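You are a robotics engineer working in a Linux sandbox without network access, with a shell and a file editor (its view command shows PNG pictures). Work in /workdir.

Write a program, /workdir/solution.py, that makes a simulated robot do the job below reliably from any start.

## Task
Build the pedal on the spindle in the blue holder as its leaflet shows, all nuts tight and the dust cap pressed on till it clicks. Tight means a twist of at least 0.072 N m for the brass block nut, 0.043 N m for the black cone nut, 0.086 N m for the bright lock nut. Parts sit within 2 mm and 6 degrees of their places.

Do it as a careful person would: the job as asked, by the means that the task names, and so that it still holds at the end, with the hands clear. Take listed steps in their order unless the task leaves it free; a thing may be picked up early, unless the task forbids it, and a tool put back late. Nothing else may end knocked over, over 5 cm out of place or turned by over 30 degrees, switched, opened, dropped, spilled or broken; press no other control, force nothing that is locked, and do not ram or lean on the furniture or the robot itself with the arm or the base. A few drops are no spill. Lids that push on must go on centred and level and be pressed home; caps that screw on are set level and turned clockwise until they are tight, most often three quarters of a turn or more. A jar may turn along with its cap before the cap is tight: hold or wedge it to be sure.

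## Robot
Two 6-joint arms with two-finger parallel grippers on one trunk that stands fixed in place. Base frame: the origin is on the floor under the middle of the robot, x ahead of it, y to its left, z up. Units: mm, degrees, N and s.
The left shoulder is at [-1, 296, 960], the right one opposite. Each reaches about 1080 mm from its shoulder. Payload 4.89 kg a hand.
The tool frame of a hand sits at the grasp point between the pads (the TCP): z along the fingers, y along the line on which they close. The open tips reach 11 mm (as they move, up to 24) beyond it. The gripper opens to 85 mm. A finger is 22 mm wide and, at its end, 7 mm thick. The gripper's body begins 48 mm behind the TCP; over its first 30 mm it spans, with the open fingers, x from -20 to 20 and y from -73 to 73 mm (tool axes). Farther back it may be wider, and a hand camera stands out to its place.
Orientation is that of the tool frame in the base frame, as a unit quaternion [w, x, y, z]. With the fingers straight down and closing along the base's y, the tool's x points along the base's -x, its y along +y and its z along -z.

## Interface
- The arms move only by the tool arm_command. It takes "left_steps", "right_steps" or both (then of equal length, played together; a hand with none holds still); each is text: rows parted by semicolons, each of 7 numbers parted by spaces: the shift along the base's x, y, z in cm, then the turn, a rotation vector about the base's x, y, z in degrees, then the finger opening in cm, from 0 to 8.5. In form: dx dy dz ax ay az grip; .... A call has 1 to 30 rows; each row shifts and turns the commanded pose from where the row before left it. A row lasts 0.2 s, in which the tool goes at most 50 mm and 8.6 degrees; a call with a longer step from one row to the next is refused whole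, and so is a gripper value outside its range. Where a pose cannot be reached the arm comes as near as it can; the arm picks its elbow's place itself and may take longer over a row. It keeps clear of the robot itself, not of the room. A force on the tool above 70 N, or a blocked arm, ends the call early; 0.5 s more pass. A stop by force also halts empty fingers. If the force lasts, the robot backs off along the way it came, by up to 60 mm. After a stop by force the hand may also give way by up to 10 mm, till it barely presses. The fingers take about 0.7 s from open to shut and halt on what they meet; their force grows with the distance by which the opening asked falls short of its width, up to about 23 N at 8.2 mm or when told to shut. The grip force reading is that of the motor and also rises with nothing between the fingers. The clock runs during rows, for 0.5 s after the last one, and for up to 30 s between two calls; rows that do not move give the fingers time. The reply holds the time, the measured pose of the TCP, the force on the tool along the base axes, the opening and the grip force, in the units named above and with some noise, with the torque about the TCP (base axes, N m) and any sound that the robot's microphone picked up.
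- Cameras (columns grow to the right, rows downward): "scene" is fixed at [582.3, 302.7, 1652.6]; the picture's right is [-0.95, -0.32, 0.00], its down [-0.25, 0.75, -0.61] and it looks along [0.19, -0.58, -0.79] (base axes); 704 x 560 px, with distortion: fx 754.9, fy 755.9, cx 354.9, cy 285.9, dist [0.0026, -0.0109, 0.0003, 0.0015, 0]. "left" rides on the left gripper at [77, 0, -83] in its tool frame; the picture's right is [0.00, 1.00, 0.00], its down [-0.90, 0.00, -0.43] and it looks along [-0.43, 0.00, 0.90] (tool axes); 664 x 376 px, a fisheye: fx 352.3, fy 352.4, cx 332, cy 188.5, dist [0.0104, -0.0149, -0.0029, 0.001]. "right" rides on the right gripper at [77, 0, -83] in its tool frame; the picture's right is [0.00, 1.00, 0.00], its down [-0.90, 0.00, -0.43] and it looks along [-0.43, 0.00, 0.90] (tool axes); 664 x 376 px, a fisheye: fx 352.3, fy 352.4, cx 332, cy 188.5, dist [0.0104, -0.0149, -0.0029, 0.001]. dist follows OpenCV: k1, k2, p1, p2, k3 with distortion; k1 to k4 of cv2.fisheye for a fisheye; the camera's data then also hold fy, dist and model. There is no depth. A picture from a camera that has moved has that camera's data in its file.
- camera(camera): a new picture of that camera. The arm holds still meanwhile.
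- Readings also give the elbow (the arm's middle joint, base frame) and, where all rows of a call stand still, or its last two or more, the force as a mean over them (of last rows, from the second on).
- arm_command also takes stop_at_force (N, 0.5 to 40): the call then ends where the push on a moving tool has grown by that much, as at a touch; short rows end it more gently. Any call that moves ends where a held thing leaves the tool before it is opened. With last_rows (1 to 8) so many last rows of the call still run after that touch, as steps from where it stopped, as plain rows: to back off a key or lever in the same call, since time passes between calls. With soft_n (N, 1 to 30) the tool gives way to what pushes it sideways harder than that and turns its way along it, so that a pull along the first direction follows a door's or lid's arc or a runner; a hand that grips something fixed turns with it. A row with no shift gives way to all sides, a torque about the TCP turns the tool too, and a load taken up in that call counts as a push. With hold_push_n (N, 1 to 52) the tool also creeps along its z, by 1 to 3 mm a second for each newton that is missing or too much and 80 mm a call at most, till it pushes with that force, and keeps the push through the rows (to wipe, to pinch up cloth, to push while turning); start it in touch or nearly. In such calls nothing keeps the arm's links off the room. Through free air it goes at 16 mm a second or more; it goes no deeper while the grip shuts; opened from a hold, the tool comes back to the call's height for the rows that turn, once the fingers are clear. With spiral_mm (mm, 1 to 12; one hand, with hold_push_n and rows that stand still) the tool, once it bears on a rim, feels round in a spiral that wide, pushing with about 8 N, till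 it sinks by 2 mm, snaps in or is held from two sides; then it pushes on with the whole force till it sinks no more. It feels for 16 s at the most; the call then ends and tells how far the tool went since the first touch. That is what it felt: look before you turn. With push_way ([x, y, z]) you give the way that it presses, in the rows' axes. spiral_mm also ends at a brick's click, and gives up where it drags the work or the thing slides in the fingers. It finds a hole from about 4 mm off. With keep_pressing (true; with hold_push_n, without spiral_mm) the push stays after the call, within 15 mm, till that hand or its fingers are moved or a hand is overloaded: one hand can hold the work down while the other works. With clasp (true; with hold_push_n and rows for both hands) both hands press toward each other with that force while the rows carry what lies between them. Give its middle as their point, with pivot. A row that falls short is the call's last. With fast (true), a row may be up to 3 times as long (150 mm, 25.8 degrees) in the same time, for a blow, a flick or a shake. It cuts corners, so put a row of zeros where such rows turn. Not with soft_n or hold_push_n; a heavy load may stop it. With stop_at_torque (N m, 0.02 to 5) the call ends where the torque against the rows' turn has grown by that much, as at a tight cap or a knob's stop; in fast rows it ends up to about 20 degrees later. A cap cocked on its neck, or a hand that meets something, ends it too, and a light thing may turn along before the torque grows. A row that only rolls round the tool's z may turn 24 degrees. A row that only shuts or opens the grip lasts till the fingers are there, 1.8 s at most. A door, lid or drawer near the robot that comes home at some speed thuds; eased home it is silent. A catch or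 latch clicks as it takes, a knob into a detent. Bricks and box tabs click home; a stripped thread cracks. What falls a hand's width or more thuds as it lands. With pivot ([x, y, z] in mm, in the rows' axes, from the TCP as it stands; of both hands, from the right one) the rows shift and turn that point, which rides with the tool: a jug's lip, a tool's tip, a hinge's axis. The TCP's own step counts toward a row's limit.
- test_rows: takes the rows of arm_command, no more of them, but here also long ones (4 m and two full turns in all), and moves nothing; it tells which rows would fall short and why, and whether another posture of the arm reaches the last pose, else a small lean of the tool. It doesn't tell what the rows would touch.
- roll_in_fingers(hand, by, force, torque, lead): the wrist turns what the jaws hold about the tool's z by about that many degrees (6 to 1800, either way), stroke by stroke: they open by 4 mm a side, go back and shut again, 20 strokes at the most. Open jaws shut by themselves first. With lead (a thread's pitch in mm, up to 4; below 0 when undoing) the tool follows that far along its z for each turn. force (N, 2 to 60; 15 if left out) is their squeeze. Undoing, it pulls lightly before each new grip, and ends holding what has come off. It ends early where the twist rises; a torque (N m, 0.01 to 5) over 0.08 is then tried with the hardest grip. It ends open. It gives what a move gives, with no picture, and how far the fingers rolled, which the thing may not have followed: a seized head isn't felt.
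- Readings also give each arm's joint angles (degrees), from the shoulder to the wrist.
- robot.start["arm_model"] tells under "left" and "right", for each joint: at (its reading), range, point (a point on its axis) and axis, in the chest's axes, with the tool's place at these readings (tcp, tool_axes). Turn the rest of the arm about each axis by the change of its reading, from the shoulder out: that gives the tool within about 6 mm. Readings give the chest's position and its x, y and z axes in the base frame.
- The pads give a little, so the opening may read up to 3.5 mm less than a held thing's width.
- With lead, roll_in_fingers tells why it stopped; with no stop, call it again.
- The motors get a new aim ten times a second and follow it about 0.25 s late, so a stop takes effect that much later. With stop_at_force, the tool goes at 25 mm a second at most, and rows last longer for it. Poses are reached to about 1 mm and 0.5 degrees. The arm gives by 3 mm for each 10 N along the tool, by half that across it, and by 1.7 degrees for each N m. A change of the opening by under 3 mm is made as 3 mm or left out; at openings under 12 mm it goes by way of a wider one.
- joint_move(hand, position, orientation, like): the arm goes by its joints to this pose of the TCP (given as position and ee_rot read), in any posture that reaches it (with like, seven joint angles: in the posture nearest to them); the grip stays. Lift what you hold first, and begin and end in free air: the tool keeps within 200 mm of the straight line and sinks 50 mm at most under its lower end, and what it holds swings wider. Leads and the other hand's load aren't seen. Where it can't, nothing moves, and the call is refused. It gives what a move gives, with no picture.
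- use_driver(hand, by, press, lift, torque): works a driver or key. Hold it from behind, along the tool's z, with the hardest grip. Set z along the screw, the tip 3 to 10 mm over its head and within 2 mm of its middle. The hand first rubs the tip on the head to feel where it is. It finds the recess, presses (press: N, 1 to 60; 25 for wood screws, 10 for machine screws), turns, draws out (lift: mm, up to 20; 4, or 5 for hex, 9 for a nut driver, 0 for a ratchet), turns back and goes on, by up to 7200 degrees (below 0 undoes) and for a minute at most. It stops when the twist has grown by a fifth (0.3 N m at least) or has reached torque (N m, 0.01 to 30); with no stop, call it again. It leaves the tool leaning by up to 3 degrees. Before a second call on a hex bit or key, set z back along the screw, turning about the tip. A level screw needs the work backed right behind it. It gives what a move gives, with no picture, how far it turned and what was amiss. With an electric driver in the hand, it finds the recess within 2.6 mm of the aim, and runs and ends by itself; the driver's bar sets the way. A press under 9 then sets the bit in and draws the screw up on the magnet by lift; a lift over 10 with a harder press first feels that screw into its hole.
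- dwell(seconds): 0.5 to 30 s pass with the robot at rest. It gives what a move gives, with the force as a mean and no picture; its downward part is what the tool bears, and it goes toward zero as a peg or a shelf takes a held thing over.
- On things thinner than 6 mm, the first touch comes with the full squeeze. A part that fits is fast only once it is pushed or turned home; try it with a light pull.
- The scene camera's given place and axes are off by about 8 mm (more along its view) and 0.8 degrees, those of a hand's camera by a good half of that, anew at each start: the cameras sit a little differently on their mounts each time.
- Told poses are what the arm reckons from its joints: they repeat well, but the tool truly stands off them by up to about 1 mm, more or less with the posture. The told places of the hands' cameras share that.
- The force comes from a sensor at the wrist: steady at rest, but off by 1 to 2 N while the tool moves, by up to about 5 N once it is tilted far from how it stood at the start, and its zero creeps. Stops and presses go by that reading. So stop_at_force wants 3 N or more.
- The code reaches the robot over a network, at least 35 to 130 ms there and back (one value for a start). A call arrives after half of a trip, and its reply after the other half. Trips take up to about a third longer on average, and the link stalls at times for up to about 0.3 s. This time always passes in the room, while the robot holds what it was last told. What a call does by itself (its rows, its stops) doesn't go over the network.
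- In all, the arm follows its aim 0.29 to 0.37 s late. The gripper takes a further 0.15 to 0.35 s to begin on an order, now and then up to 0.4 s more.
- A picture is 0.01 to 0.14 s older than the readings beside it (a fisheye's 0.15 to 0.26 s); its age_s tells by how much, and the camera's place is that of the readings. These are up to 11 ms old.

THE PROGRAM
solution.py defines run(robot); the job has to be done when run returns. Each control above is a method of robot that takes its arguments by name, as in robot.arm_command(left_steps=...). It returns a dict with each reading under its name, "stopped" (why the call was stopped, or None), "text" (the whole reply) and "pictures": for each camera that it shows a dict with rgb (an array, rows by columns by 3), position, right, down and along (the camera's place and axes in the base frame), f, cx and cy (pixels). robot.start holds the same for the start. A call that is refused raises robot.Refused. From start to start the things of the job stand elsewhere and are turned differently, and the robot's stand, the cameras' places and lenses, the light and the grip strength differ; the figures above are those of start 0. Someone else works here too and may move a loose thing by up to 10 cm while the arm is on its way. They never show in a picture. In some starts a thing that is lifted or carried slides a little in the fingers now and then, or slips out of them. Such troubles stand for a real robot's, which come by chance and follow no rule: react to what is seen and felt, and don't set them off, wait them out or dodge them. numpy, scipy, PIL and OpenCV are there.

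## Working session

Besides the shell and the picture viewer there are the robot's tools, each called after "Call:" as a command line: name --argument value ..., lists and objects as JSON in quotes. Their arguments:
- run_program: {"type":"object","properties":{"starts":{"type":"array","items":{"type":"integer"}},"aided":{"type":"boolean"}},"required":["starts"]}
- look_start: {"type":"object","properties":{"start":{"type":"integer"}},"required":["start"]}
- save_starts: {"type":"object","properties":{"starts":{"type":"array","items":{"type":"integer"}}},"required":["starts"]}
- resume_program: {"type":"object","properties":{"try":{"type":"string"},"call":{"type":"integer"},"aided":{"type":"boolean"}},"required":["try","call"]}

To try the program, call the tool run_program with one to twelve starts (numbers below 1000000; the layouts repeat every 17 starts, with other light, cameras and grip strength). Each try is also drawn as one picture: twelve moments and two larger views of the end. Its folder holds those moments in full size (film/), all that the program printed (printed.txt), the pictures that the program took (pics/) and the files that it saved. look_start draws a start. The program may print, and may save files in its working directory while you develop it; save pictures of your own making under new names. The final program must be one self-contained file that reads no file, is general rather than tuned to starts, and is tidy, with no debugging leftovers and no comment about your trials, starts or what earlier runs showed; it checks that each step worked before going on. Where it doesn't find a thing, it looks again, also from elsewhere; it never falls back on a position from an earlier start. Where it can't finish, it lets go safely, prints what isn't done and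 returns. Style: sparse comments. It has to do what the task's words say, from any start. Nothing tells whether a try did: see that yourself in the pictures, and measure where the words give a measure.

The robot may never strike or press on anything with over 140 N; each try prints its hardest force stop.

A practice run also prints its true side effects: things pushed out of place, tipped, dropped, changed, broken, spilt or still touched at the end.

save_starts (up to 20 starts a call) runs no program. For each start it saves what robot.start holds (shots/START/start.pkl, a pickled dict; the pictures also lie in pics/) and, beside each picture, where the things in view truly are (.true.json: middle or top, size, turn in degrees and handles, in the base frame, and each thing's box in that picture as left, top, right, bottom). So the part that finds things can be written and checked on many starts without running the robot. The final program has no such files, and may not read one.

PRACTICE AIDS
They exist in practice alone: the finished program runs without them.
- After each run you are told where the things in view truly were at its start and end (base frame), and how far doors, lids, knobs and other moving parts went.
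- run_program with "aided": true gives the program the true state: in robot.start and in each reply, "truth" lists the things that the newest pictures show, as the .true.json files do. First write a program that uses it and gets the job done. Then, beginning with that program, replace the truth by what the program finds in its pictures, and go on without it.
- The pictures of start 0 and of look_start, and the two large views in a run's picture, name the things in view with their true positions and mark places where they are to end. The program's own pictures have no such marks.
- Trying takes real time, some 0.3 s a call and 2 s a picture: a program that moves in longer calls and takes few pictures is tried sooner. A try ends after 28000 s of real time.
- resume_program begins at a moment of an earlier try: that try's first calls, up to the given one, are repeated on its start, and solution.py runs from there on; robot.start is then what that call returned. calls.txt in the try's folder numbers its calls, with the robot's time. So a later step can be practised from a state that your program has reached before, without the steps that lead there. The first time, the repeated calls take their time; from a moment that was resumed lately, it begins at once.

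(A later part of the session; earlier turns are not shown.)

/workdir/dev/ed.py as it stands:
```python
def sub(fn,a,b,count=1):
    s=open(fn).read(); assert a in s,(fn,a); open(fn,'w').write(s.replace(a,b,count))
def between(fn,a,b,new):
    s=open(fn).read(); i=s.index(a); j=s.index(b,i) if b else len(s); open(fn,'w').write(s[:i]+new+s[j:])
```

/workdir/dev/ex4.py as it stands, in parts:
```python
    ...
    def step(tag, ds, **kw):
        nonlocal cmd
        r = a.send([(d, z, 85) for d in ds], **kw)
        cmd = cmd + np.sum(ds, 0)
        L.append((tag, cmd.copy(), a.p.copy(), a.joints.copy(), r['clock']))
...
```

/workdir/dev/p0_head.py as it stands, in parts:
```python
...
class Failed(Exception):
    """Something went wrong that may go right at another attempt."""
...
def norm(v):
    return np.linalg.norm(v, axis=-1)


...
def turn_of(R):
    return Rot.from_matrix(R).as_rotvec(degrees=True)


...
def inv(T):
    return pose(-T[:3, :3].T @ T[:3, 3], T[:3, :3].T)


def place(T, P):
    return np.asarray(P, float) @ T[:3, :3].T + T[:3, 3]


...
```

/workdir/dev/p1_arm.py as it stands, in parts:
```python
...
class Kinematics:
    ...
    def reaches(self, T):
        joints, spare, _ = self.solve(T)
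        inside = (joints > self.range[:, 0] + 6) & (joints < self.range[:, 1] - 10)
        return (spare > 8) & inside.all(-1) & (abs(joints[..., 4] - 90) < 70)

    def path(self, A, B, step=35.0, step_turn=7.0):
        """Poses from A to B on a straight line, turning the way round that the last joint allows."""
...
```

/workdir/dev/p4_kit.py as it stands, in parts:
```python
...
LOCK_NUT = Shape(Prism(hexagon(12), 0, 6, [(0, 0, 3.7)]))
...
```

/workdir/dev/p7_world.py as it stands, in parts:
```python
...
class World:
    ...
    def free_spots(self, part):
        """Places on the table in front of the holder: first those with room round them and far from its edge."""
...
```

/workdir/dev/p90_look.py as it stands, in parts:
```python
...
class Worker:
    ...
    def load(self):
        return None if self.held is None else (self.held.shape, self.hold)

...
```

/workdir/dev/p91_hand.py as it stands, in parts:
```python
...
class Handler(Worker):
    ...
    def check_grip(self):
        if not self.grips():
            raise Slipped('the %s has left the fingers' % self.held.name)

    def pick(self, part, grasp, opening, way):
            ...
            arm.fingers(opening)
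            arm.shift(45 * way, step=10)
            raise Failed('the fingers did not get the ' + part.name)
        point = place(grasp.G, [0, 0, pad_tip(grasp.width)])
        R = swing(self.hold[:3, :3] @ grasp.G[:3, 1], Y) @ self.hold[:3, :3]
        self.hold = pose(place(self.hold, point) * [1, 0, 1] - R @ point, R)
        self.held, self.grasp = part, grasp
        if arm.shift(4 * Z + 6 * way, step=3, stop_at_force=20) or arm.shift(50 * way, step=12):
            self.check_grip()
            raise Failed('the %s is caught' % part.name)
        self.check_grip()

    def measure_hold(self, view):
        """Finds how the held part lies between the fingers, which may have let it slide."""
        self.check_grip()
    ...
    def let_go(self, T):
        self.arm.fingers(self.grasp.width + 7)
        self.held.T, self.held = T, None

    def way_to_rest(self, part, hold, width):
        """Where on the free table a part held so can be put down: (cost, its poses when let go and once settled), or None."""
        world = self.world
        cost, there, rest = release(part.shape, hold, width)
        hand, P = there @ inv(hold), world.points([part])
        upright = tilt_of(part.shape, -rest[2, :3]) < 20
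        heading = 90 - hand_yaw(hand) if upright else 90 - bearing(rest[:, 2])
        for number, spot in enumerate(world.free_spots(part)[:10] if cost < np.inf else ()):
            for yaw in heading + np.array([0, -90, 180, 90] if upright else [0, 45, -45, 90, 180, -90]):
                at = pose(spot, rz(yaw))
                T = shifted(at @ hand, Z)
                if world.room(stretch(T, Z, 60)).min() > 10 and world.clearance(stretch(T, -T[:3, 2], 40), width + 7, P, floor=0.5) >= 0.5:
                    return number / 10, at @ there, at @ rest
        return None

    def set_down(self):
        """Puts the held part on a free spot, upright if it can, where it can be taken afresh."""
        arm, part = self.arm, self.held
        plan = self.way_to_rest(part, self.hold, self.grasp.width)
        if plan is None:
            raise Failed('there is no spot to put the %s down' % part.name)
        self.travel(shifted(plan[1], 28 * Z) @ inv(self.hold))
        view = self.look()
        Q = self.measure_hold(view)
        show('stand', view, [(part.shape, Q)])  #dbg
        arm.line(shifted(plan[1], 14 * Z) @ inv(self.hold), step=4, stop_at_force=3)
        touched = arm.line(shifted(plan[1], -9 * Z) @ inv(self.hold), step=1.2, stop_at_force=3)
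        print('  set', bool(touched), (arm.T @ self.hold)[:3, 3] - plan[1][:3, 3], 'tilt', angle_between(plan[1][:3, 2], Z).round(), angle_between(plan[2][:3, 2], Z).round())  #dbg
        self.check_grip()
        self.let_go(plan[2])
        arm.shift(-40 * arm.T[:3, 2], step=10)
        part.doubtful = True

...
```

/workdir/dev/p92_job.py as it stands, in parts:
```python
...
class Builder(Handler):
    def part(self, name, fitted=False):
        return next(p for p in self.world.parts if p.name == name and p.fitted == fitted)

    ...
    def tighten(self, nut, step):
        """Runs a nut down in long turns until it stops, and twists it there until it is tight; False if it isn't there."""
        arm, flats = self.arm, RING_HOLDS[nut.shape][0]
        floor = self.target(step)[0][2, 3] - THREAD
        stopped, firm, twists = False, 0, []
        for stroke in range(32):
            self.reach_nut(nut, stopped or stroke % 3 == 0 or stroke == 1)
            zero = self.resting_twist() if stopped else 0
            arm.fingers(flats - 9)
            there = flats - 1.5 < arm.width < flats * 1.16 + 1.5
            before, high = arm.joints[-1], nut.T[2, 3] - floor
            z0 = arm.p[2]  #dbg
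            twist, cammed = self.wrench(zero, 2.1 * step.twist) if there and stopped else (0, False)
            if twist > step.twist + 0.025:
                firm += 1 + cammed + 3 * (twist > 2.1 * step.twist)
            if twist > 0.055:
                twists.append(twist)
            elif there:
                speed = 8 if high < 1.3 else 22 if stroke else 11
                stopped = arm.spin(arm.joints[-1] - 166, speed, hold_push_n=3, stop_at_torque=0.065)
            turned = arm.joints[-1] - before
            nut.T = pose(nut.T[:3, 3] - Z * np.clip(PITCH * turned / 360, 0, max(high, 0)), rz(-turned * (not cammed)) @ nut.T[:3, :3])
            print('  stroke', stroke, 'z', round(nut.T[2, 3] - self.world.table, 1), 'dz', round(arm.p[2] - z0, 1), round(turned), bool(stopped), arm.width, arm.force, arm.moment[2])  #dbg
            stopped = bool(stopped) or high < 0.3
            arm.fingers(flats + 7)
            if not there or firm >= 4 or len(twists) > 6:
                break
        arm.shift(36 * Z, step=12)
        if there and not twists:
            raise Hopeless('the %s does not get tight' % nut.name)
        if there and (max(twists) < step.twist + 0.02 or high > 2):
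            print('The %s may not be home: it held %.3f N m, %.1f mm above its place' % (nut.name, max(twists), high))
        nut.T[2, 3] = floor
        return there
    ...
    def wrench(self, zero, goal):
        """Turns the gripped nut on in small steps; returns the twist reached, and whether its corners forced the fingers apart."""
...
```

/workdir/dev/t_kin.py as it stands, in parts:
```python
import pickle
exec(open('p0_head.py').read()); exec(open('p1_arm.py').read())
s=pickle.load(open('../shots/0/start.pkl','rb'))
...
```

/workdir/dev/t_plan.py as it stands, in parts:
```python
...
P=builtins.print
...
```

```bash
cd /workdir/dev; cat p7_world.py p90_look.py
```

```text
# ---------------------------------------------------------------- keeping clear of things

class Part:
    def __init__(self, name, shape, T):
        self.name, self.shape, self.T = name, shape, T
        self.fitted = self.doubtful = self.checked = False

    @property
    def middle(self):
        return place(self.T, self.shape.middle)


@functools.lru_cache(200)
def hand_boxes(opening):
    """Low and high corners, in the tool frame, of boxes that cover the gripper and its camera."""
    half, tip = opening / 2, pad_tip(opening)
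    elbow, knuckle = np.array([55.2 + 7 * np.sqrt(opening / 85), -63.5 - 0.28 * opening]), np.array([half + 25.7, tip - 51])
    finger = [(11, half, half + 7, tip - 38, tip), (8, half + 7, half + 12, tip - 45, tip - 6),
              (20.5, half - 1, half + 31, -60, tip - 39), (20.5, max(half - 10, 0), half + 31, -60, -38),
              (15, 30, elbow[0] + 9, -98, elbow[1])]
    finger += [(15, y - 9, y + 9, z - 9, z + 9) for y, z in np.linspace(elbow, knuckle, 5)]
    boxes = [((-x, min(s * y0, s * y1), z0), (x, max(s * y0, s * y1), z1)) for x, y0, y1, z0, z1 in finger for s in (-1, 1)]
    boxes += [((-21, -44, -80), (21, 44, -47)), ((-33, -44, -100), (33, 44, -79)), ((-41, -41, -150), (41, 41, -98)),
              ((-59, -20, -122), (-34, 20, -79)), ((65, -17, -112), (99, 17, -79)), ((37, -11, -128), (82, 11, -97))]
    return np.array(boxes, float)


def corners(boxes):
    return np.concatenate([np.stack([boxes[:, i, 0], boxes[:, j, 1], boxes[:, k, 2]], -1)
                           for i, j, k in itertools.product((0, 1), repeat=3)])


class World:
    """What stands where, and how clear of it the arm would be."""
    FAR = 15.0

    def __init__(self, kin):
        self.kin, self.holder, self.site, self.table = kin, None, None, None
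        self.fixed, self.parts, self.boards, self.walls = [], [], [], []
        self.leaflets, self.tree_key, self.last_tree = np.zeros((0, 3)), None, None

    def support(self, P):
        """The height of the table, board or holder under points."""
        height = np.full(np.shape(P)[:-1], self.table)
        for shape, T in [(BOARD, T) for T in self.boards] + [(HOLDER_BLOCK, self.holder)]:
            over = shape.distance(place(inv(T), P) * [1, 1, 0] + 4 * Z) < 0
            height = np.where(over, self.table + shape.size[2], height)
        return height

    def solids(self, skip=()):
        return self.fixed + [(p.shape, p.T) for p in self.parts if p not in skip and p.T is not None]

    def points(self, skip=()):
        P = np.vstack([place(T, shape.skin) for shape, T in self.solids(skip)] + [self.leaflets])
        return P[P[:, 2] > self.table + 1].astype(np.float32)

    def free_spots(self, part):
        """Places on the table in front of the holder: first those with room round them and far from its edge."""
        spots = level_grid(self.site, np.arange(-320, -120, 45), np.arange(-90, 300, 45)).reshape(-1, 3)
        P = self.points([part])
        free = cKDTree(P[:, :2]).query(spots[:, :2])[0]
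        tall = cKDTree(P[P[:, 2] > self.table + 27, :2]).query(spots[:, :2])[0]
        worth = np.minimum(free, 100) + np.minimum(tall, 170) - norm(spots - place(self.site, [-180, 60, 0])) / 5
        worth -= np.maximum(-185 - place(inv(self.site), spots)[:, 0], 0) ** 2 / 90
        return [spots[i] for i in np.argsort(-worth) if free[i] > 62 and spots[i, 0] > 385]

    def tree(self):
        """A search tree of the points of all things, built anew when a part has moved."""
        key = tuple(np.round(p.middle / 2).tobytes() for p in self.parts if p.T is not None), len(self.leaflets)
        if key != self.tree_key:
            self.tree_key, self.last_tree = key, cKDTree(self.points()[::2])
        return self.last_tree

    def room(self, poses):
        """How far the arm's links stay from the walls, the table and the things on it; negative out of reach."""
        elbow, wrist1, wrist2, centre, _ = self.kin.solve(poses)[2]
        fore, along = unit(elbow - wrist1), poses[..., :3, 2]
        links = np.stack([elbow, wrist1, wrist2, centre, (wrist1 + wrist2) / 2, (wrist2 + centre) / 2, centre + 60 * along,
                          wrist1 + 70 * fore, wrist1 + 140 * fore, wrist1 + 210 * fore], -2)
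        radii = np.array([66, 68, 66, 64, 54, 52, 52, 56, 56, 56])
        gap = np.minimum(links[..., 2] - self.table, self.tree().query(links, distance_upper_bound=110)[0]) - radii
        for inward, offset in self.walls:
            gap = np.minimum(gap, links @ inward - offset - 54)
        return np.where(self.kin.reaches(poses), gap.min(-1), -99)

    def clearance(self, poses, opening, P, load=None, floor=-99.0):
        """The least gap between the hand, with its load (shape, place in the hand), and the points P, table or walls."""
        boxes, least = hand_boxes(opening).astype(np.float32), self.FAR
        outer, low, high = corners(boxes), boxes[:, 0].min(0) - self.FAR, boxes[:, 1].max(0) + self.FAR
        for T in np.reshape(poses, (-1, 4, 4)):
            ends = place(T, outer)
            least = min([least, ends[:, 2].min() - self.table] + [(ends @ inward).min() - offset for inward, offset in self.walls])
            q = (P - T[:3, 3].astype(np.float32)) @ T[:3, :3].astype(np.float32)
            near = q[(q[:, 2] < high[2]) & (q[:, 2] > low[2])]
            near = near[((near[:, :2] > low[:2]) & (near[:, :2] < high[:2])).all(1), None]
            if len(near):
                outside = np.maximum(boxes[:, 0] - near, near - boxes[:, 1])
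                least = min(least, (norm(np.maximum(outside, 0)) + np.minimum(outside.max(-1), 0)).min())
            if load is not None:
                least = min(least, load[0].distance(place(inv(load[1]), q), self.FAR).min(),
                            place(T @ load[1], load[0].skin)[:, 2].min() - self.table)
            if least < floor:
                break
        return least


# ---------------------------------------------------------------- moving and looking

OVERVIEWS = [[(450, -250, 0, 10), (600, -330, 0, 5), (620, -170, -40, 5)],
             [(400, -100, 0, 10), (520, -380, 20, 10), (680, -250, 0, 15)]]
SURVEY = [(-290, 220, 0, -10), (-290, 60, 0, -10), (-290, -90, 0, -10), (-150, -90, 0, -10), (-150, 60, 0, -10),
          (-150, 220, 0, -10), (-30, 200, 0, 5), (-20, 60, 0, 0), (-20, -90, 0, 0), (70, -90, 0, 5), (70, 60, 0, 10),
          (70, 200, 0, 20), (20, 130, 90, 0), (-140, 130, 90, 0), (-140, 60, -90, 0), (40, 60, -90, 0),
          (20, -100, -90, 5), (-140, -100, -90, 5)]


class Worker:
    """The right arm with its camera, in the world that it has seen."""

    def __init__(self, robot):
        self.robot, self.arm = robot, Arm(robot, 'right')
        self.world = World(self.arm.kin)
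        self.told_mount = self.mount = inv(self.arm.T) @ View(robot.start['pictures']['right'], 85).told
        self.cast = np.zeros(3, np.float32)
        self.held = self.hold = self.grasp = None
        self.first_pictures = []

    def look(self):
        self.arm.rows(np.zeros(3))
        return self.view_of(self.robot.camera(camera='right')['pictures']['right'], self.arm.width)

    def view_of(self, picture, opening):
        return View(picture, opening, self.cast).mount(self.told_mount, self.mount)

    def look_from(self, T):
        if self.arm.line(T):
            raise Failed('the arm was stopped while looking round')
        return self.look()

    def survey_views(self, variant=0):
        """Pictures of the whole bench; each variant takes them from other places."""
        site, views = self.world.site, []
        self.arm.fingers(85)
        for ahead, left, yaw, pitch in SURVEY:
            T = site @ pose([ahead - 35 * variant, left + 25 * variant, 220], hand_rot(yaw + (-40, 0, 40)[(variant + 1) % 3], pitch))
            T[0, 3] = max(T[0, 3], 400)
            if self.world.table is None:
                views.append(self.look_from(T))
            elif self.route(T):
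                self.travel(T)
                views.append(self.look())
        return views

    def survey(self):
        """Finds the holder, calibrates the camera and maps the bench."""
        world, views = self.world, []
        Arm(self.robot, 'left').line(pose([430, 330, 1150], DOWN))
        for places in OVERVIEWS:
            views += [self.look_from(pose([x, y, 1120], hand_rot(yaw, pitch))) for x, y, yaw, pitch in places]
            table = find_table_height(views)
            cast = colour_cast(views, table)
            self.cast = self.cast + cast
            for view in views:
                view.colour -= cast
            guesses = find_holder(views, table)
            if guesses:
                break
        for guess in guesses:
            world.site = guess @ pose(R=rz(-90))
            near = self.survey_views() + [self.look_from(world.site @ pose([0, 0, 185], hand_rot(yaw))) for yaw in (-90, 0, 90)]
            views += near
            self.mount = calibrate(views, self.told_mount)
            for view in views:
                view.mount(self.told_mount, self.mount)
            holder, score = fit(HOLDER, guess, nearest_views(views, guess[:3, 3], 8), upright_freedom(8, 8, 4), 4, rounds=3)
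            if score > 0.4:
                break
        else:
            raise Failed('the blue holder was not found')
        holder = self.feel_height(holder)
        for view in views:
            view.mount(self.told_mount, self.mount)
        world.holder, world.site, world.table = holder, holder @ pose(R=rz(-90)), holder[2, 3]
        world.fixed.append((HOLDER, holder))
        for side in (-1, 1):
            edge = find_wall(views, world.site, side)
            if edge is not None:
                inward = -side * world.site[:3, 1]
                world.walls.append((inward, inward @ world.site[:3, 3] - edge))
        world.leaflets = find_leaflets(views, world.site)
        boards = find_boards(views, world.site) or find_boards(views + self.survey_views(1), world.site)
        if not boards:
            raise Failed('the boards with the parts were not found')
        for stands, parts, T in boards:
            world.boards.append(T)
            world.fixed += [(BOARD, T), (stands, T)]
            world.parts += [Part(name, shape, T @ at) for name, shape, at in parts]
        world.parts += [Part('frame', FRAME, None), Part('tread block', BLOCK, None), Part('tread block', BLOCK, None),
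                        Part('dust cap', CAP, None)]
        self.find_missing(near)
        if any(part.T is None for part in world.parts):
            self.find_missing(near + self.survey_views(1))
        self.first_pictures = [view.picture for view in views[:3] + near]

    def revisit(self):
        """The survey's pictures taken anew, with what has changed in them apart from the parts whose places are known."""
        world, views = self.world, []
        stands = [(stands, T) for (stands, _), T in zip(BOARDS, world.boards)]
        known = np.vstack([place(T, shape.skin) for shape, T in stands + [(p.shape, p.T) for p in world.parts if p.T is not None]])
        self.arm.fingers(85)
        for picture in self.first_pictures:
            old = self.view_of(picture, 85)
            if self.route(old.tool):
                self.travel(old.tool)
                views.append(self.look().compare(old, world.table + 8, known))
        return views

    def feel_height(self, holder):
        """Touches the spindle's tip, and corrects the heights of the holder and the camera by that."""
        arm = self.arm
        arm.fingers(0)
        tip = holder @ pose([0, 0, SPINDLE_TOP + pad_tip(0)], hand_rot(0))
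        arm.line(shifted(tip, 8 * Z), step=8)
        touched = arm.line(shifted(tip, -5 * Z), step=0.8, stop_at_force=3)
        error = arm.p[2] - tip[2, 3]
        print('  touch', bool(touched), round(holder[2, 3], 1), round(error, 1), arm.force)  #dbg
        arm.shift(40 * Z, step=14)
        if not touched or abs(error) > 3:
            return holder
        self.mount = pose(-error * Z) @ self.mount
        return shifted(holder, error * Z)

    def find_missing(self, views, least=0.41):
        """Searches the views for the frame, blocks or cap whose place isn't known."""
        world, compared = self.world, np.ndim(views[0].changed) > 0
        low, high = world.site[:3, 3] + [-390, -310, 0], world.site[:3, 3] + ([360, 440, 106] if compared else [260, 330, 106])
        behind = np.vstack([world.leaflets + d * world.site[:3, 0] for d in range(0, 120, 4)])
        for shape, cue, surround, guess in ((BLOCK, grey_cue, 21, block_guesses), (CAP, grey_cue, 21, cap_guesses),
                                            (FRAME, thin_cue, 9, frame_guesses)):
            missing = [part for part in world.parts if part.T is None and part.shape is shape and part is not self.held]
            if not missing:
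                continue
            volume = Volume(views, cue, surround, low, high)
            if not compared:
                volume.erase(behind[behind[:, 2] < high[2]], 2)
            for known, T in world.solids():
                if known in (BLOCK, CAP):
                    volume.erase(place(T, known.skin), 3)
            volume.erase(world.points())
            fits = [best_fit(shape, guesses, views, 3, 4) for guesses in guess(volume, len(missing) + 3)]
            print('  missing', missing[0].name, [(place(T, shape.middle).round().tolist(), round(score, 2)) for T, score in fits])  #dbg
            found = distinct([T for T, score in sorted(fits, key=lambda f: -f[1]) if score > least], shape.middle, 15, len(missing))
            for part, T in zip(missing, found):
                part.T, part.doubtful = T @ end_for_end(shape) if shape is BLOCK and T[2, 2] < 0 else T, True

    def load(self):
        return None if self.held is None else (self.held.shape, self.hold)

    def route(self, goal):
        """A clear way to goal: straight if it is short or high, else up, across and down, or by way of the free front."""
        world, start, opening = self.world, self.arm.T, max(self.arm.grip, self.arm.width)
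        P, load = world.points([self.held]), self.load()
        need = min(7.0, *[world.clearance(T, opening, P, load) - 0.7 for T in (start, goal)])
        if world.clearance(goal, opening, P, load) < 0.7 or world.room(goal) < 0:
            return None
        lifted = lambda T, z: shifted(T, Z * max(z - T[2, 3], 0))
        routes = [[start, goal]] * int(norm((goal - start)[:2, 3]) < 130)
        for z in world.table + np.array([135, 175, 210, 250, 290]):
            routes.append([start, lifted(start, z), lifted(goal, z), goal])
        for z in world.table + np.array([130, 190, 240, 290]):
            for yaw in (0, 90, -90):
                front = world.site @ pose([-130, 60, max(z - world.table, 190)], hand_rot(yaw))
                for inward in (0, 50):
                    ends = [shifted(lifted(T, z), -inward * world.site[:3, 0]) for T in (start, goal)]
                    routes.append([start, ends[0], front, ends[1], goal])
        for stops in routes:
            fine = np.concatenate([world.kin.path(a, b, 8, 3) for a, b in zip(stops, stops[1:])])
            inner = np.minimum(norm(fine[:, :3, 3] - start[:3, 3]), norm(fine[:, :3, 3] - goal[:3, 3])) > 25
            if (world.room(fine).min() > min(0, world.room(start) - 1) and world.clearance(fine, opening, P, load, need) >= need
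                    and world.clearance(fine[inner], opening, P, load, need) >= min(need + 3, 7)):
                return stops
        return None

    def travel(self, goal):
        stops = self.route(goal)
        if stops is None:
            raise Failed('there is no clear way for the arm')
        legs = [self.world.kin.path(a, b, 25) for a, b in zip(stops, stops[1:])]
        legs = [np.concatenate([leg[1:], leg[-1:]]) for leg in legs if not np.allclose(leg[0], leg[-1], atol=0.02)]
        if legs and self.arm.follow(np.concatenate([self.arm.T[None]] + legs)[:-1]):
            raise Failed('the arm was stopped on its way')
        if norm(self.arm.p - goal[:3, 3]) > 5:
            raise Failed('the arm fell short of its goal')

    def viewpoints(self, point, first):
        """Clear tool poses from which the camera sees a point, with the way that each looks."""
        world = self.world
        P = world.points([self.held])
        P = P[norm(P - point) < 400]
        for steep, reach in ((55, 150), (40, 175), (70, 200), (40, 220), (55, 240), (25, 240)):
            for yaw in sorted(range(-180, 180, 30), key=lambda yaw: abs(wrap(yaw - first)) + abs(yaw) / 2):
                T = pose(R=hand_rot(yaw, 72 - steep))
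                T[:3, 3] = point - reach * (rz(yaw) @ turn(Y * steep) @ X) - T[:3, :3] @ self.mount[:3, 3]
                if world.room(T) > 5 and world.clearance(T, 60, P) >= 10:
                    yield yaw, T

    def views_of(self, point, count, first=None, part=None):
        """Pictures of a point from different sides, where no other thing than part hides it."""
        self.arm.fingers(60)
        views, taken = [], []
        others = [(shape, inv(T)) for shape, T in self.world.solids([part])
                  if part and not part.fitted and shape.size[2] > 30 and shape.distance(place(inv(T), point)) > 1]
        for yaw, T in self.viewpoints(point, bearing(-self.arm.T[:3, 0]) if first is None else first):
            eye = place(T, self.mount[:3, 3])
            if (all(abs(wrap(yaw - other)) >= 60 for other in taken)
                    and not any(shape.hides(place(back, [point]), place(back, eye))[0] for shape, back in others) and self.route(T)):
                self.travel(T)
                views.append(self.look())
                taken.append(yaw)
                if len(views) == count:
                    break
        if not views:
            raise Failed('there is no place to look from')
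        return views

    def measure(self, part, views):
        """The pose near its last one that suits a loose part best in close views, and how well."""
        world, shape = self.world, part.shape
        others = [(s, T) for s, T in world.solids([part]) if s.size[2] > 30 and norm(T[:3, 3] - part.middle) < 150]
        starts = [part.T] + [part.T @ end_for_end(shape)] * (shape in (CAP, LOWER_CUP, UPPER_CUP))
        fits = [fit(shape, T, views, any_freedom(shape, T, 2.5, 3), fineness(shape), others=others) for T in starts]
        if max(shape.size) < 30 and max(score for _, score in fits) < 0.6:
            starts = [pose(part.middle, R) @ pose(-shape.middle) for R in resting_turns(shape) + tipped_turns(shape)]
            fits.append(best_fit(shape, starts, views, 3, 7, others))
        T, score = max(fits, key=lambda found: found[1])
        if shape in REVERSIBLE and T[2, 2] < 0:
            T = T @ end_for_end(shape)
        if shape in ROUND and abs(T[2, 2]) < 0.97:
            T = T @ pose(R=rz(bearing(T[2, :2])))
        if T[2, 2] > 0.97:
            bases = [world.support(T[:3, 3])] + [part.T[2, 3]] * int(part.T[2, 2] > 0.99999)
            base = min(bases, key=lambda z: abs(z - T[2, 3]))
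            level = pose([*place(T, shape.middle)[:2], base], swing(T[:3, 2], Z) @ T[:3, :3])
            level, level_score = fit(shape, level, views, upright_freedom(1, 0, 2 * (shape not in ROUND)), fineness(shape), others=others)
            if level_score > score - 0.05:
                T, score = level, level_score
        print('  inspect', part.name, place(T, shape.middle), place(T, shape.middle) - part.middle, 'tilt', angle_between(T[:3, 2], Z).round(1), [round(f[1], 2) for f in fits], round(score, 2))  #dbg
        for view in views: show('inspect', view, [(shape, T)])  #dbg
        return T, score

    def inspect(self, part, least=0.36):
        """Measures a loose part's pose from close by; tells whether it is there."""
        count = 2 if part.shape in (BLOCK, BARREL) or part.shape in TALL and part.T[2, 2] > 0.99 else 3
        T, score = self.measure(part, self.views_of(part.middle, count, part=part))
        if score > least:
            part.T, part.doubtful = T, False
        return score > least

    def locate(self, part):
        """Makes sure where a loose part is: from close by where it was last, else by searching the bench."""
        world, last = self.world, part.T
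        if last is not None and self.inspect(part, 0.36 if part.shape in TALL else 0.42):
            return
        for attempt in range(3):
            part.T = None
            views = self.revisit() if attempt < 2 or part.shape not in (FRAME, BLOCK, CAP) else self.survey_views(1) + self.survey_views(2)
            for other in world.parts:
                if other.T is not None and not other.fitted and other.shape in (FRAME, BLOCK, CAP):
                    if best_fit(other.shape, [other.T], views, 1.5, 2)[1] < 0.3:
                        other.T = None
            self.find_missing(views, 0.41 - 0.04 * attempt)
            if part.shape in (FRAME, BLOCK, CAP):
                guesses = [] if part.T is None else [part.T]
            else:
                found = [(match, *best_fit(part.shape, poses, views, 2, 3)) for match, poses in dropped_guesses(part.shape, views, world, 5)]
                print('  dropped', [(round(match, 2), place(T, part.shape.middle).round().tolist(), round(score, 2)) for match, T, score in found])  #dbg
                guesses = [T for match, T, score in sorted(found, key=lambda f: -f[0] - f[2]) if match + score > 0.55 - 0.12 * attempt][:3]
            for part.T in guesses + [last] * (last is not None):
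                if self.inspect(part, 0.34 - 0.03 * attempt):
                    return
        part.T = None
        raise Lost('the %s was not found' % part.name)
```

```bash
cd /workdir; ls runs/046*/; cat > /tmp/r.py <<'E'
import pickle,glob,numpy as np
np.set_printoptions(suppress=True,linewidth=200,precision=0)
D=[]
for f in glob.glob('/workdir/runs/046*/reach.pkl'):
    D+=pickle.load(open(f,'rb'))
print(len(D), type(D[0]), len(D[0]))
d=D[0]; print(d)
E
python /tmp/r.py; cat dev/x8.py; cat dev/t_plan.py
```

```text
runs/046_start0/:
calls.txt
film
film.png
pics
printed.txt
reach.pkl
solution.py

runs/046_start47/:
calls.txt
film
film.png
pics
printed.txt
reach.pkl
solution.py
1000 <class 'dict'> 7
{'T': array([[   0.,    1.,   -0.,  479.],
       [   0.,   -0.,   -1., -116.],
       [  -1.,    0.,   -0.,  911.],
       [   0.,    0.,    0.,    1.]]), 'yaw': -112.13794443503372, 'lean': np.float64(60.26040900618223), 'j': array([ 34.,  41.,  74.,  60., 119., 162.]), 'L': array([[ 289., -257., 1279.],
       [ 583.,  -58., 1113.],
       [ 511.,   47., 1113.],
       [ 558.,   79., 1031.]]), 'n': 6, 'txt': 'every row is in reach'}
def run(robot):
    Arm(robot,'left').line(pose([430,330,1150],DOWN))
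    arm=Arm(robot,'right'); arm.line(pose([520,-250,1000],hand_rot(0)))
    rng=np.random.default_rng(int(abs(robot.start['right_position'][0])*10)); out=[]; t0=time.time()
    for _ in range(5000):
        if len(out)>=500 or time.time()-t0>420: break
        p=[rng.uniform(300,650) if rng.random()<.8 else rng.uniform(650,1050),rng.uniform(-650,80),rng.uniform(755,930)]
        yaw,lean=rng.uniform(-180,180),rng.choice([-1,1])*rng.uniform(15,72)
        T=pose(p,hand_rot(yaw,lean)); j,sp,L=arm.kin.solve(T); path=arm.kin.path(arm.T,T,80,25)
        if not arm.kin.reaches(arm.kin.path(arm.T,T,10,3)).all() or np.array(L[:4])[:,2].min()<740+66: continue
        rows=np.column_stack([np.diff(path[:,:3,3],axis=0)/10,turn_of(path[1:,:3,:3]@path[:-1,:3,:3].transpose(0,2,1)),np.full(len(path)-1,6)])
        try: txt=robot.test_rows(right_steps='; '.join(' '.join('%.4f'%v for v in r) for r in rows))['text']
        except robot.Refused as e: txt='REFUSED %s'%e
        out.append(dict(T=T,yaw=yaw,lean=lean,j=j,L=np.array(L[:4]),n=len(rows),txt=txt))
    pickle.dump(out,open('reach.pkl','wb')); print(len(out),time.time()-t0)
from dv import *
import builtins
show=lambda *a,**k: None
def scene(s):
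    fn=f'/workdir/dev/cache/scene{s}.pkl'
    class R: start=pickle.load(open(f'/workdir/shots/{s}/start.pkl','rb'))
    w=Builder(R()); world=w.world
    site,B=pickle.load(open(f'/workdir/dev/cache/site{s}.pkl','rb'))
    if not os.path.exists(fn):
        V,told,M=mv_mount(s)
        pickle.dump((M,[find_wall(V,site,side) for side in (-1,1)],find_leaflets(V,site)),open(fn,'wb'))
    w.mount,edges,world.leaflets=pickle.load(open(fn,'rb'))
    holder=site@pose(R=rz(90)); world.holder,world.site,world.table=holder,site,site[2,3]; world.fixed.append((HOLDER,holder))
    for side,edge in zip((-1,1),edges):
        if edge is not None:
            inward=-side*site[:3,1]; world.walls.append((inward,inward@site[:3,3]-edge))
    for (stands,parts),T in zip(BOARDS,B):
        world.boards.append(T); world.fixed+=[(BOARD,T),(stands,T)]; world.parts+=[Part(n,sh,T@at) for n,sh,at in parts]
    loose=[Part('frame',FRAME,None),Part('tread block',BLOCK,None),Part('tread block',BLOCK,None),Part('dust cap',CAP,None)]
    world.parts+=loose
    for p,T in zip(loose,pickle.load(open(f'/workdir/dev/cache/world{s}.pkl','rb'))): p.T=T
    for p in loose:
        tidy_pose(p)
        if p.T[2,2]>.99: p.T=pose([*p.middle[:2],world.support(p.T[:3,3])],swing(p.T[:3,2],Z)@p.T[:3,:3])
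    w.arm.T=world.site@pose([0,0,185],hand_rot(0))
    return w
def tidy_pose(p):
    if p.shape in REVERSIBLE and p.T[2,2]<0: p.T=p.T@end_for_end(p.shape)
    if p.shape in ROUND and abs(p.T[2,2])<.97: p.T=p.T@pose(R=rz(bearing(p.T[2,:2])))
class Dry(Builder):
    txt=''
    def go(w,T,opening):
        w.arm.grip=w.arm.width=opening; ok=w.route(T) is not None; w.arm.T=T
        w.txt+='' if ok else '!ROUTE'
    def locate(w,part): tidy_pose(part); part.doubtful=False
    def pick(w,part,g,opening,way):
        q=place(inv(g.G),part.shape.middle)-Z*pad_tip(g.width)
        w.txt+=' [%d w%g x%.0f d%.0f l%.0f]'%(g.pitch,g.width,q[0],-q[2],angle_between((part.T@g.G)[:3,2],-Z)); w.go(shifted(part.T@g.G,45*way),opening)
        w.arm.T=shifted(part.T@g.G,56*way+4*Z); w.held,w.hold,w.grasp=part,inv(g.G),g
    def drag(w,part,T,way,shift):
        w.txt+=' DRAG l%.0f'%angle_between(T[:3,2],-Z); w.go(shifted(T,40*way),0); part.T=shifted(part.T,shift); part.doubtful=True
        part.T=shifted(part.T,Z*(w.floor_under(part)-place(part.T,part.shape.rim)[:,2].min())); w.arm.T=shifted(T,shift+30*Z)
    def set_down(w):
        part,g=w.held,w.grasp
        _,there,rest=w.way_to_rest(part,w.hold,g.width)
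        w.txt+=' put(%d,%d)'%tuple(place(inv(w.world.site)@there,part.shape.middle)[:2])+'%d>%d^%.0f'%(angle_between(there[:3,2],Z),angle_between(rest[:3,2],Z),place(there,part.shape.rim)[:,2].min()-w.world.table); w.go(shifted(there,28*Z)@g.G,g.width); part.T=rest; w.held=None; part.doubtful=True
        w.arm.T=shifted(there@g.G,-40*(there@g.G)[:3,2])
    def dry(w,step,part=None):
        part=part or w.part(step.name); seat,tip,base,top=w.target(step); w.txt=step.name.split()[-1]+'@%d'%angle_between(part.T[:3,2],Z)
        onward=lambda hold,width: w.way_down(part,hold,width,seat,top)
        try:
            w.fetch(part,onward); g=w.grasp
            _,spin,drop=onward(w.hold,g.width); seat=seat@spin; w.txt+=(' d%d'%drop if drop else ''); w.go(w.sighting(seat@g.G,w.world.table+SPINDLE_TOP+10-seat[2,3]),g.width)
            w.arm.T=shifted(seat@g.G,drop*Z-40*(seat@g.G)[:3,2])
        except Failed: w.txt+=' !NONE'
        w.held=None; part.T=shifted(seat,-THREAD*Z*bool(step.twist)); part.fitted=True
        return w.txt
P=builtins.print
if __name__=='__main__':
  for s in map(int,sys.argv[1:] or GOOD):
    builtins.print=lambda *a,**k: None
    w=scene(s); w.__class__=Dry; out=[]; t0=time.time()
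    for part in w.world.parts:
        if part.shape in (BLOCK,CAP) and part.T[2,2]<.97:
            w.txt='pre '+part.name
            try: w.fetch(part)
            except Failed: w.txt+=' !NONE'
            out.append(w.txt)
    w.world.parts.sort(key=lambda p:p.T[2,2]>.97)
    for step in STEPS:
        txt=w.dry(step)
        if '!' in txt or '@0' not in txt or 'put' in txt: out.append(txt)
    P(s,'%.0fs'%(time.time()-t0),' | '.join(out),flush=True)
```

```bash
cd /workdir; cat > /tmp/r.py <<'E'
import pickle,glob,numpy as np
np.set_printoptions(suppress=True,linewidth=200,precision=0)
D=[]
for f in glob.glob('/workdir/runs/046*/reach.pkl'):
    D+=pickle.load(open(f,'rb'))
J=np.array([d['j'] for d in D]); bad=np.array(['every row is in reach' not in d['txt'] for d in D]); L=np.array([d['L'] for d in D])
for i in np.where(bad)[0]: print('BAD',J[i],L[i,1],L[i,2],L[i,3],D[i]['txt'][:110].replace('\n',' '))
o=np.argsort(-(J[:,1]+J[:,2]))[:40]
for i in o: print(bad[i],J[i],(J[i,1]+J[i,2]).round(),L[i,1],L[i,2],L[i,3])
print('q5',sorted([(round(J[i,4]),bad[i]) for i in range(len(J)) if J[i,4]>140])[-40:])
E
python /tmp/r.py
```

```text
BAD [ 42.  30. 141. 165. 158.  97.] [ 258. -233.  939.] [ 173. -138.  939.] [247. -72. 927.] right hand would fall short: row 4 (row 4: the arm would meet the robot's body; short by 33.0 mm and 13.0 degr
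BAD [-39.  63. 146. 249.  35. 135.] [ 211. -534.  808.] [ 291. -435.  808.] [ 351. -484.  871.] right hand would fall short: row 8 (row 8: the arm would meet the robot's body; short by 16.0 mm and 10.0 degr
BAD [  28.   53.   81.  158.  160. -116.] [ 604. -122.  945.] [544. -10. 945.] [624.  33. 986.] right hand would fall short: row 7 (row 7: the arm would meet the robot's body; short by 40.0 mm and 21.0 degr
BAD [ 72.  46. 117. 169. 152. -98.] [184. -16. 884.] [ 63.  23. 884.] [ 94. 118. 896.] right hand would fall short: row 8 (row 8: the arm would meet the robot's body; short by 15.0 mm and 6.0 degre
BAD [ 44.  55. 138. 246. 131.  26.] [ 243. -236.  821.] [ 155. -144.  821.] [ 199. -103.  901.] right hand would fall short: row 4 (row 4: the arm would meet the robot's body; short by 24.0 mm and 6.0 degre
BAD [ 61.  46. 116. 181. 151.  69.] [257. -43. 881.] [145.  18. 881.] [191. 101. 913.] right hand would fall short: row 5 (row 5: the arm would meet the robot's body; short by 17.0 mm and 3.0 degre
BAD [ 32.  10. 150. 148. 157. -78.] [ 234. -302. 1013.] [ 165. -195. 1013.] [ 248. -142.  994.] right hand would fall short: row 6 (row 6: the arm would meet the robot's body; short by 4.0 mm and 3.0 degree
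BAD [-35.  62. 150. 260.  63. 158.] [ 200. -511.  829.] [ 274. -408.  829.] [ 328. -446.  904.] right hand would fall short: row 9 (row 9: the arm would meet the robot's body; short by 15.0 mm and 9.0 degre
BAD [  5.  36. 143. 201. 152.  65.] [ 315. -390.  913.] [ 304. -263.  913.] [ 396. -255.  951.] right hand would fall short: row 5 (row 5: the arm would meet the robot's body; short by 18.0 mm and 7.0 degre
BAD [  5.  35. 127. 179. 148.  69.] [ 426. -381.  939.] [ 414. -255.  939.] [ 509. -246.  969.] right hand would fall short: row 5 (row 5: the arm would meet the robot's body; short by 3.0 mm and 1.0 degree
BAD [ 11.  37. 124. 166. 152. -96.] [ 437. -341.  931.] [ 413. -216.  931.] [ 511. -197.  940.] right hand would fall short: row 6 (row 6: the arm would meet the robot's body; short by 7.0 mm and 4.0 degree
BAD [  5.  31. 122. 155. 158. -92.] [ 456. -380.  978.] [ 445. -254.  978.] [ 545. -246.  982.] right hand would fall short: row 6 (row 6: the arm would meet the robot's body; short by 18.0 mm and 9.0 degre
BAD [ 40.  59. 142. 262.  94.   2.] [ 227. -272.  815.] [ 146. -174.  815.] [ 184. -143.  903.] right hand would fall short: row 5 (row 5: the arm would meet the robot's body; short by 37.0 mm and 7.0 degre
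BAD [ 58.  41. 119. 200. 155.  47.] [274. -67. 915.] [166.   1. 915.] [206.  65. 979.] right hand would fall short: row 4 (row 4: the arm would meet the robot's body; short by 21.0 mm and 5.0 degre
BAD [ 56.  48. 100. 146. 158. -88.] [345.  22. 913.] [239.  92. 913.] [294. 175. 911.] right hand would fall short: row 8 (row 8: the arm would meet the robot's body; short by 25.0 mm and 12.0 degr
True [-35.  62. 150. 260.  63. 158.] 212.0 [ 200. -511.  829.] [ 274. -408.  829.] [ 328. -446.  904.]
True [-39.  63. 146. 249.  35. 135.] 209.0 [ 211. -534.  808.] [ 291. -435.  808.] [ 351. -484.  871.]
True [ 40.  59. 142. 262.  94.   2.] 201.0 [ 227. -272.  815.] [ 146. -174.  815.] [ 184. -143.  903.]
False [-33.  47. 147. 209.  26. 106.] 194.0 [ 245. -532.  870.] [ 314. -426.  870.] [ 395. -478.  895.]
True [ 44.  55. 138. 246. 131.  26.] 193.0 [ 243. -236.  821.] [ 155. -144.  821.] [ 199. -103.  901.]
False [ 12.  51. 141. 250. 114.  14.] 193.0 [ 298. -364.  842.] [ 273. -239.  842.] [ 326. -228.  926.]
False [-23.  55. 137. 232.  40. 137.] 193.0 [ 305. -518.  819.] [ 355. -401.  819.] [ 426. -431.  882.]
False [-40.  40. 152. 236.  95.   5.] 192.0 [ 211. -536.  903.] [ 292. -439.  903.] [ 348. -485.  972.]
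False [-35.  42. 150. 247.  50. -24.] 192.0 [ 233. -531.  891.] [ 305. -426.  891.] [ 352. -459.  972.]
False [-18.  41. 149. 241.  89.  -1.] 191.0 [ 259. -477.  894.] [ 298. -357.  894.] [ 359. -376.  971.]
False [  34.   49.  142.  231.  132. -142.] 191.0 [ 261. -278.  856.] [ 190. -172.  856.] [ 254. -130.  921.]
False [ -7.  46. 144. 228.  47. 139.] 190.0 [ 296. -441.  867.] [ 311. -315.  867.] [ 390. -324.  928.]
False [-26.  46. 144. 261. 106.   5.] 189.0 [ 278. -520.  870.] [ 335. -406.  870.] [ 364. -420.  965.]
False [ -1.  36. 152. 230.  92.   2.] 188.0 [ 253. -416.  916.] [ 255. -289.  916.] [ 330. -290.  981.]
False [-33.  36. 151. 221.  49. 135.] 188.0 [ 232. -522.  913.] [ 301. -415.  913.] [ 371. -460.  969.]
False [ 30.  47. 141. 225. 131.  40.] 188.0 [ 278. -285.  864.] [ 214. -175.  864.] [ 282. -135.  925.]
False [ 34.  51. 135. 233. 114.  21.] 186.0 [ 295. -254.  837.] [ 224. -149.  837.] [ 281. -111.  910.]
False [  14.   38.  148.  244.  144. -154.] 186.0 [ 275. -359.  903.] [ 244. -235.  903.] [ 295. -223.  988.]
False [  29.   54.  131.  229.  151. -138.] 186.0 [ 326. -267.  818.] [ 265. -156.  818.] [ 329. -121.  887.]
False [-61.  46. 139. 199.  33. -74.] 185.0 [ 196. -654.  864.] [ 308. -593.  864.] [ 355. -678.  887.]
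False [-21.  44. 141. 208. 146.  63.] 185.0 [ 309. -509.  875.] [ 355. -390.  875.] [ 441. -423.  914.]
False [  58.   43.  140.  235.  117. -160.] 184.0 [ 197. -192.  879.] [  89. -124.  879.] [123. -71. 957.]
False [-40.  44. 139. 241.  80.  -6.] 183.0 [ 275. -592.  875.] [ 357. -494.  875.] [ 398. -529.  959.]
False [ 36.  48. 134. 253.  89.  -0.] 182.0 [ 300. -237.  852.] [ 225. -134.  852.] [ 252. -115.  946.]
False [ 41.  41. 141. 187. 146. -96.] 182.0 [ 256. -239.  887.] [ 172. -144.  887.] [247. -78. 896.]
False [  8.  44. 138. 210.  36. 123.] 182.0 [ 339. -372.  875.] [ 320. -246.  875.] [ 407. -233.  922.]
False [-11.  46. 136. 230.  83.  -6.] 181.0 [ 351. -468.  864.] [ 375. -343.  864.] [ 439. -355.  939.]
False [-11.  41. 140. 214.  53. 137.] 181.0 [ 329. -467.  887.] [ 354. -342.  887.] [ 437. -359.  941.]
False [ 24.  29. 151. 205.  89.  -3.] 180.0 [ 247. -328.  939.] [ 195. -213.  939.] [ 277. -176.  982.]
True [  5.  36. 143. 201. 152.  65.] 179.0 [ 315. -390.  913.] [ 304. -263.  913.] [ 396. -255.  951.]
False [-16.  28. 151. 203.  78. 155.] 179.0 [ 260. -471.  944.] [ 296. -350.  944.] [ 383. -375.  986.]
False [ -24.   28.  150.  226.  108. -164.] 179.0 [ 255. -500.  943.] [ 307. -384.  943.] [ 369. -412. 1017.]
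False [  8.  48. 130. 235. 100.   6.] 178.0 [ 382. -366.  853.] [ 364. -240.  853.] [ 418. -232.  936.]
False [-12.  32. 146. 220. 148.  43.] 178.0 [ 295. -462.  927.] [ 321. -338.  927.] [ 394. -353.  994.]
False [ 35.  28. 150. 229.  96.   5.] 178.0 [ 229. -292.  944.] [ 156. -188.  944.] [ 208. -152. 1022.]
False [-24.  45. 133. 210.  45. 132.] 177.0 [ 352. -542.  871.] [ 404. -426.  871.] [ 481. -460.  925.]
False [-23.  39. 139. 222.  97.   7.] 177.0 [ 324. -523.  901.] [ 373. -405.  901.] [ 439. -433.  971.]
False [  33.   26.  151.  205.  121. -136.] 177.0 [ 231. -300.  949.] [ 162. -194.  949.] [ 236. -146.  996.]
False [-43.  37. 140. 219.  47. -37.] 177.0 [ 268. -605.  907.] [ 355. -512.  907.] [ 409. -563.  974.]
False [   7.   27.  150.  219.  104. -165.] 177.0 [ 271. -388.  948.] [ 256. -262.  948.] [ 330. -253. 1015.]
q5 [(145, np.False_), (145, np.False_), (146, np.False_), (146, np.False_), (146, np.False_), (146, np.False_), (146, np.False_), (146, np.False_), (146, np.False_), (146, np.False_), (147, np.False_), (147, np.False_), (147, np.False_), (148, np.False_), (148, np.False_), (148, np.False_), (148, np.True_), (149, np.False_), (149, np.False_), (149, np.False_), (150, np.False_), (150, np.False_), (151, np.False_), (151, np.False_), (151, np.True_), (152, np.True_), (152, np.True_), (152, np.True_), (153, np.False_), (154, np.False_), (155, np.False_), (155, np.False_), (155, np.False_), (155, np.False_), (155, np.True_), (157, np.True_), (158, np.True_), (158, np.True_), (158, np.True_), (160, np.True_)]
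```

```bash
cd /workdir; for d in runs/043_start35 runs/043_start48 runs/045_start49; do echo $d; grep -E "twist|^==|nut @|STEP|step" $d/printed.txt | grep -E "twist|nut" | cut -c1-120 | head -24; done; cat dev/x3.py; cat dev/sm.sh
```

```text
runs/043_start35
== nut1
  twist [0.1  0.22] 0.02 11.2 11.2
== nut2
  twist [0.09 0.14 0.15 0.19] 0.02 10.8 11.2
  twist [0.13 0.28] 0.02 13.1 13.1
  twist [0.06 0.08 0.08 0.09 0.08 0.1  0.11] 0.027 12.0 12.3
  twist [0.11 0.13 0.12 0.15 0.15 0.14 0.16] 0.03 12.0 12.3
  twist [0.15 0.17 0.14 0.18 0.2 ] 0.03 12.0 12.3
runs/043_start48
== nut1
  twist [0.26 0.26] 0.023 11.3 11.5
== nut2
  twist [0.05 0.18 0.19] 0.02 10.8 11.3
  twist [0.   0.01 0.02 0.03] 0.017 13.2 13.2
  twist [0.2] 0.017 13.2 13.2
  twist [0.09 0.11 0.1  0.11 0.13 0.13 0.13] 0.01 12.0 12.0
  twist [0.13 0.14 0.15 0.14 0.15 0.2  0.19] 0.017 12.0 12.5
runs/045_start49
== nut1
  twist [ 0.   -0.01  0.    0.  ] 0.01 11.1 11.1
  twist [0.11 0.15 0.19] -0.007 10.8 11.6
  twist [0.23 0.22 0.21 0.17] 0.0 11.1 12.4
  twist [0.21 0.18 0.18 0.17] -0.007 11.1 12.4
  twist [0.15 0.17 0.16 0.15 0.15] -0.003 11.1 12.4
== nut2
  twist [0.07 0.17 0.19] 0.0 11.1 11.6
  twist [0.15 0.21 0.21 0.19 0.19 0.18] 0.0 11.1 12.4
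  twist [0.12 0.19 0.16 0.16 0.16] 0.01 11.1 12.4
  twist [0.19 0.18 0.18 0.17 0.14] 0.0 11.1 12.4
ROLL 0.05 ['fingers rolled: 27.0', 'strokes: 2', 'stopped: the twist at the wrist rose to the torque asked for']
  twist [0.04 0.05 0.08 0.08 0.1 ] 0.007 12.7 12.7
  twist [0.08 0.23 0.21 0.19 0.19] 0.007 13.2 14.3
  twist [0.14 0.24 0.2  0.22 0.2 ] 0.0 13.2 14.3
  twist [0.24 0.22 0.2 ] 0.007 13.2 14.3
ROLL 0.086 ['fingers rolled: 0.0', 'strokes: 2', 'stopped: the twist at the wrist rose to the torque asked for']
ROLL 0.1 ['fingers rolled: 0.0', 'strokes: 2', 'stopped: the twist at the wrist rose to the torque asked for']
ROLL 0.13 ['fingers rolled: 0.0', 'strokes: 2', 'stopped: the twist at the wrist rose to the torque asked for']
  twist [0.09 0.15 0.15 0.15 0.18 0.18 0.19] 0.033 11.9 12.4
  twist [0.1  0.19 0.2  0.2  0.2  0.18 0.17] 0.023 11.9 13.2
  twist [0.15 0.2  0.23 0.19 0.19 0.18] 0.03 11.9 13.2
  twist [0.12 0.11 0.13 0.22 0.16 0.21 0.22] 0.027 11.9 13.2
NAMES='seal cage cup frame barrel block1 block2 plate nut1 nut2 cup2 cage2 cone washer lock cap'.split()
def run(robot):
    robot=Counted(robot,limit=int(ARGS[3]) if len(ARGS)>3 else 2600); first,last=ARGS[:2]; n='survey'; t0=time.process_time()
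    try:
        if first=='start':
            w=Builder(robot); w.survey(); save(w,'survey'); first='survey'
        else:
            w=restore(robot,glob.glob('/workdir/runs/%s*/ck_%s.pkl'%(ARGS[2],first))[0]); w.__class__=Builder; w.arm.clicked=False
        if first=='survey': w.prepare(); save(w,'prep'); first='prep'
        names=['prep']+NAMES
        for n,step in list(zip(NAMES,STEPS))[names.index(first):names.index(last)]:
            print('==',n); w.do(step); save(w,n)
        msg='DONE'
    except (Failed,Hopeless,robot.Refused) as e:
        msg='STOPPED at %s: %r'%(n,e)
    if last=='cap': w.retire()
    print('.'*1500+'\n'+msg,'cpu',round(time.process_time()-t0),'real',round(time.time()-robot.t0))
#!/bin/bash
# short summary of the troubles in a run
for d in /workdir/runs/$1*; do echo "## $(basename $d)"; sed -E "s/,? ?'hardest press of base[^']*'//" $d/printed.txt | grep -n "Trying\|!! [0-9]* \['\|square\|drag\|may not\|lies\| set \|found\|dropped\|Stopped\|STOPPED\|Error" | grep -v "heard: snap" | cut -c1-${2:-150} | head -${3:-24}; done
```

```bash
cd /workdir/dev; mkdir -p old/v8; cp p*_*.py old/v8/; cat > /tmp/e.py <<'E'
import sys; sys.path.insert(0,'/workdir/dev')
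from ed import *
sub('p1_arm.py',"""        return (spare > 8) & inside.all(-1) & (abs(joints[..., 4] - 90) < 70)
""","""        unfolded = (abs(joints[..., 4] - 83) < 63) & (joints[..., 1] + joints[..., 2] < 190)
        return (spare > 8) & inside.all(-1) & unfolded
""")
sub('p91_hand.py',"enumerate(world.free_spots(part)[:10] if cost < np.inf else ())","enumerate(world.free_spots(part) if cost < np.inf else ())")
sub('p91_hand.py',"""        arm, part = self.arm, self.held
        plan = self.way_to_rest(part, self.hold, self.grasp.width)
""","""        arm, part, meant = self.arm, self.held, inv(self.grasp.G)
        slide = self.grasp.G @ self.hold
        slid = norm(turn_of(slide[:3, :3])) > 3 or norm(place(slide, part.shape.middle) - part.shape.middle) > 3
        plan = self.way_to_rest(part, self.hold if slid else meant, self.grasp.width)
""")
sub('p91_hand.py',"""        self.check_grip()
        self.let_go(plan[2])
""","""        self.check_grip()
        if (arm.T @ self.hold)[2, 3] > plan[1][2, 3] + 10 and len(self.world.bad_spots) < 3:
            self.world.bad_spots.append(place(plan[1], part.shape.middle))
            raise Failed('the %s did not get down to the table' % part.name)
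        self.let_go(plan[2])
""")
sub('p7_world.py',"self.fixed, self.parts, self.boards, self.walls = [], [], [], []","self.fixed, self.parts, self.boards, self.walls, self.bad_spots = [], [], [], [], []")
sub('p7_world.py',"free = cKDTree(P[:, :2])","free = cKDTree(np.vstack([P] + self.bad_spots)[:, :2])")
sub('p92_job.py',"""        stopped, firm, twists = False, 0, []
""","""        # The lock nut comes up softly, so it takes several grips to get it home.
        goal, patience = 2.6 * step.twist, 6 if nut.shape is LOCK_NUT else 2
        stopped, slips, twists = False, 0, []
""")
sub('p92_job.py',"""self.wrench(zero, 2.1 * step.twist) if there and stopped else (0, False)
            if twist > step.twist + 0.025:
                firm += 1 + cammed + 3 * (twist > 2.1 * step.twist)
""","""self.wrench(zero, goal) if there and stopped else (0, False)
            slips += cammed and twist > step.twist + 0.025
""")
sub('p92_job.py',"if not there or firm >= 4 or len(twists) > 6:","if not there or twist > goal or slips >= patience or len(twists) > patience + 4:")
E
python /tmp/e.py; (python t_plan.py 0 1 2 3 4 5 6 7 8 > /tmp/pa.txt 2>&1 &) ; timeout 570 python t_plan.py 9 10 11 12 13 14 15 16 > /tmp/pb.txt 2>&1; cat /tmp/pa.txt /tmp/pb.txt | cut -c1-520
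```

```text
0 44s pre tread block [-108 w24.6 x26 d-6 l35] put(-230,44)179>179^0 | block@0 [-34 w21.6 x-10 d-5 l35] put(-229,44)0>0^0 [0 w24.6 x0 d-5 l0]
9 35s 
10 27s 
11 38s 
```

```bash
cd /workdir/dev; sleep 60; cat /tmp/pa.txt | cut -c1-520; ps aux | grep t_plan | head; which py-spy; uptime
```

```text
0 44s pre tread block [-108 w24.6 x26 d-6 l35] put(-230,44)179>179^0 | block@0 [-34 w21.6 x-10 d-5 l35] put(-229,44)0>0^0 [0 w24.6 x0 d-5 l0]
agent     4684  0.0  0.0   4320  2604 ?        S    12:31   0:00 grep t_plan
 12:31:02 up  1:13,  0 users,  load average: 1.29, 0.68, 0.33which: no py-spy in (/usr/local/sbin:/usr/local/bin:/usr/sbin:/usr/bin:/sbin:/bin)
```

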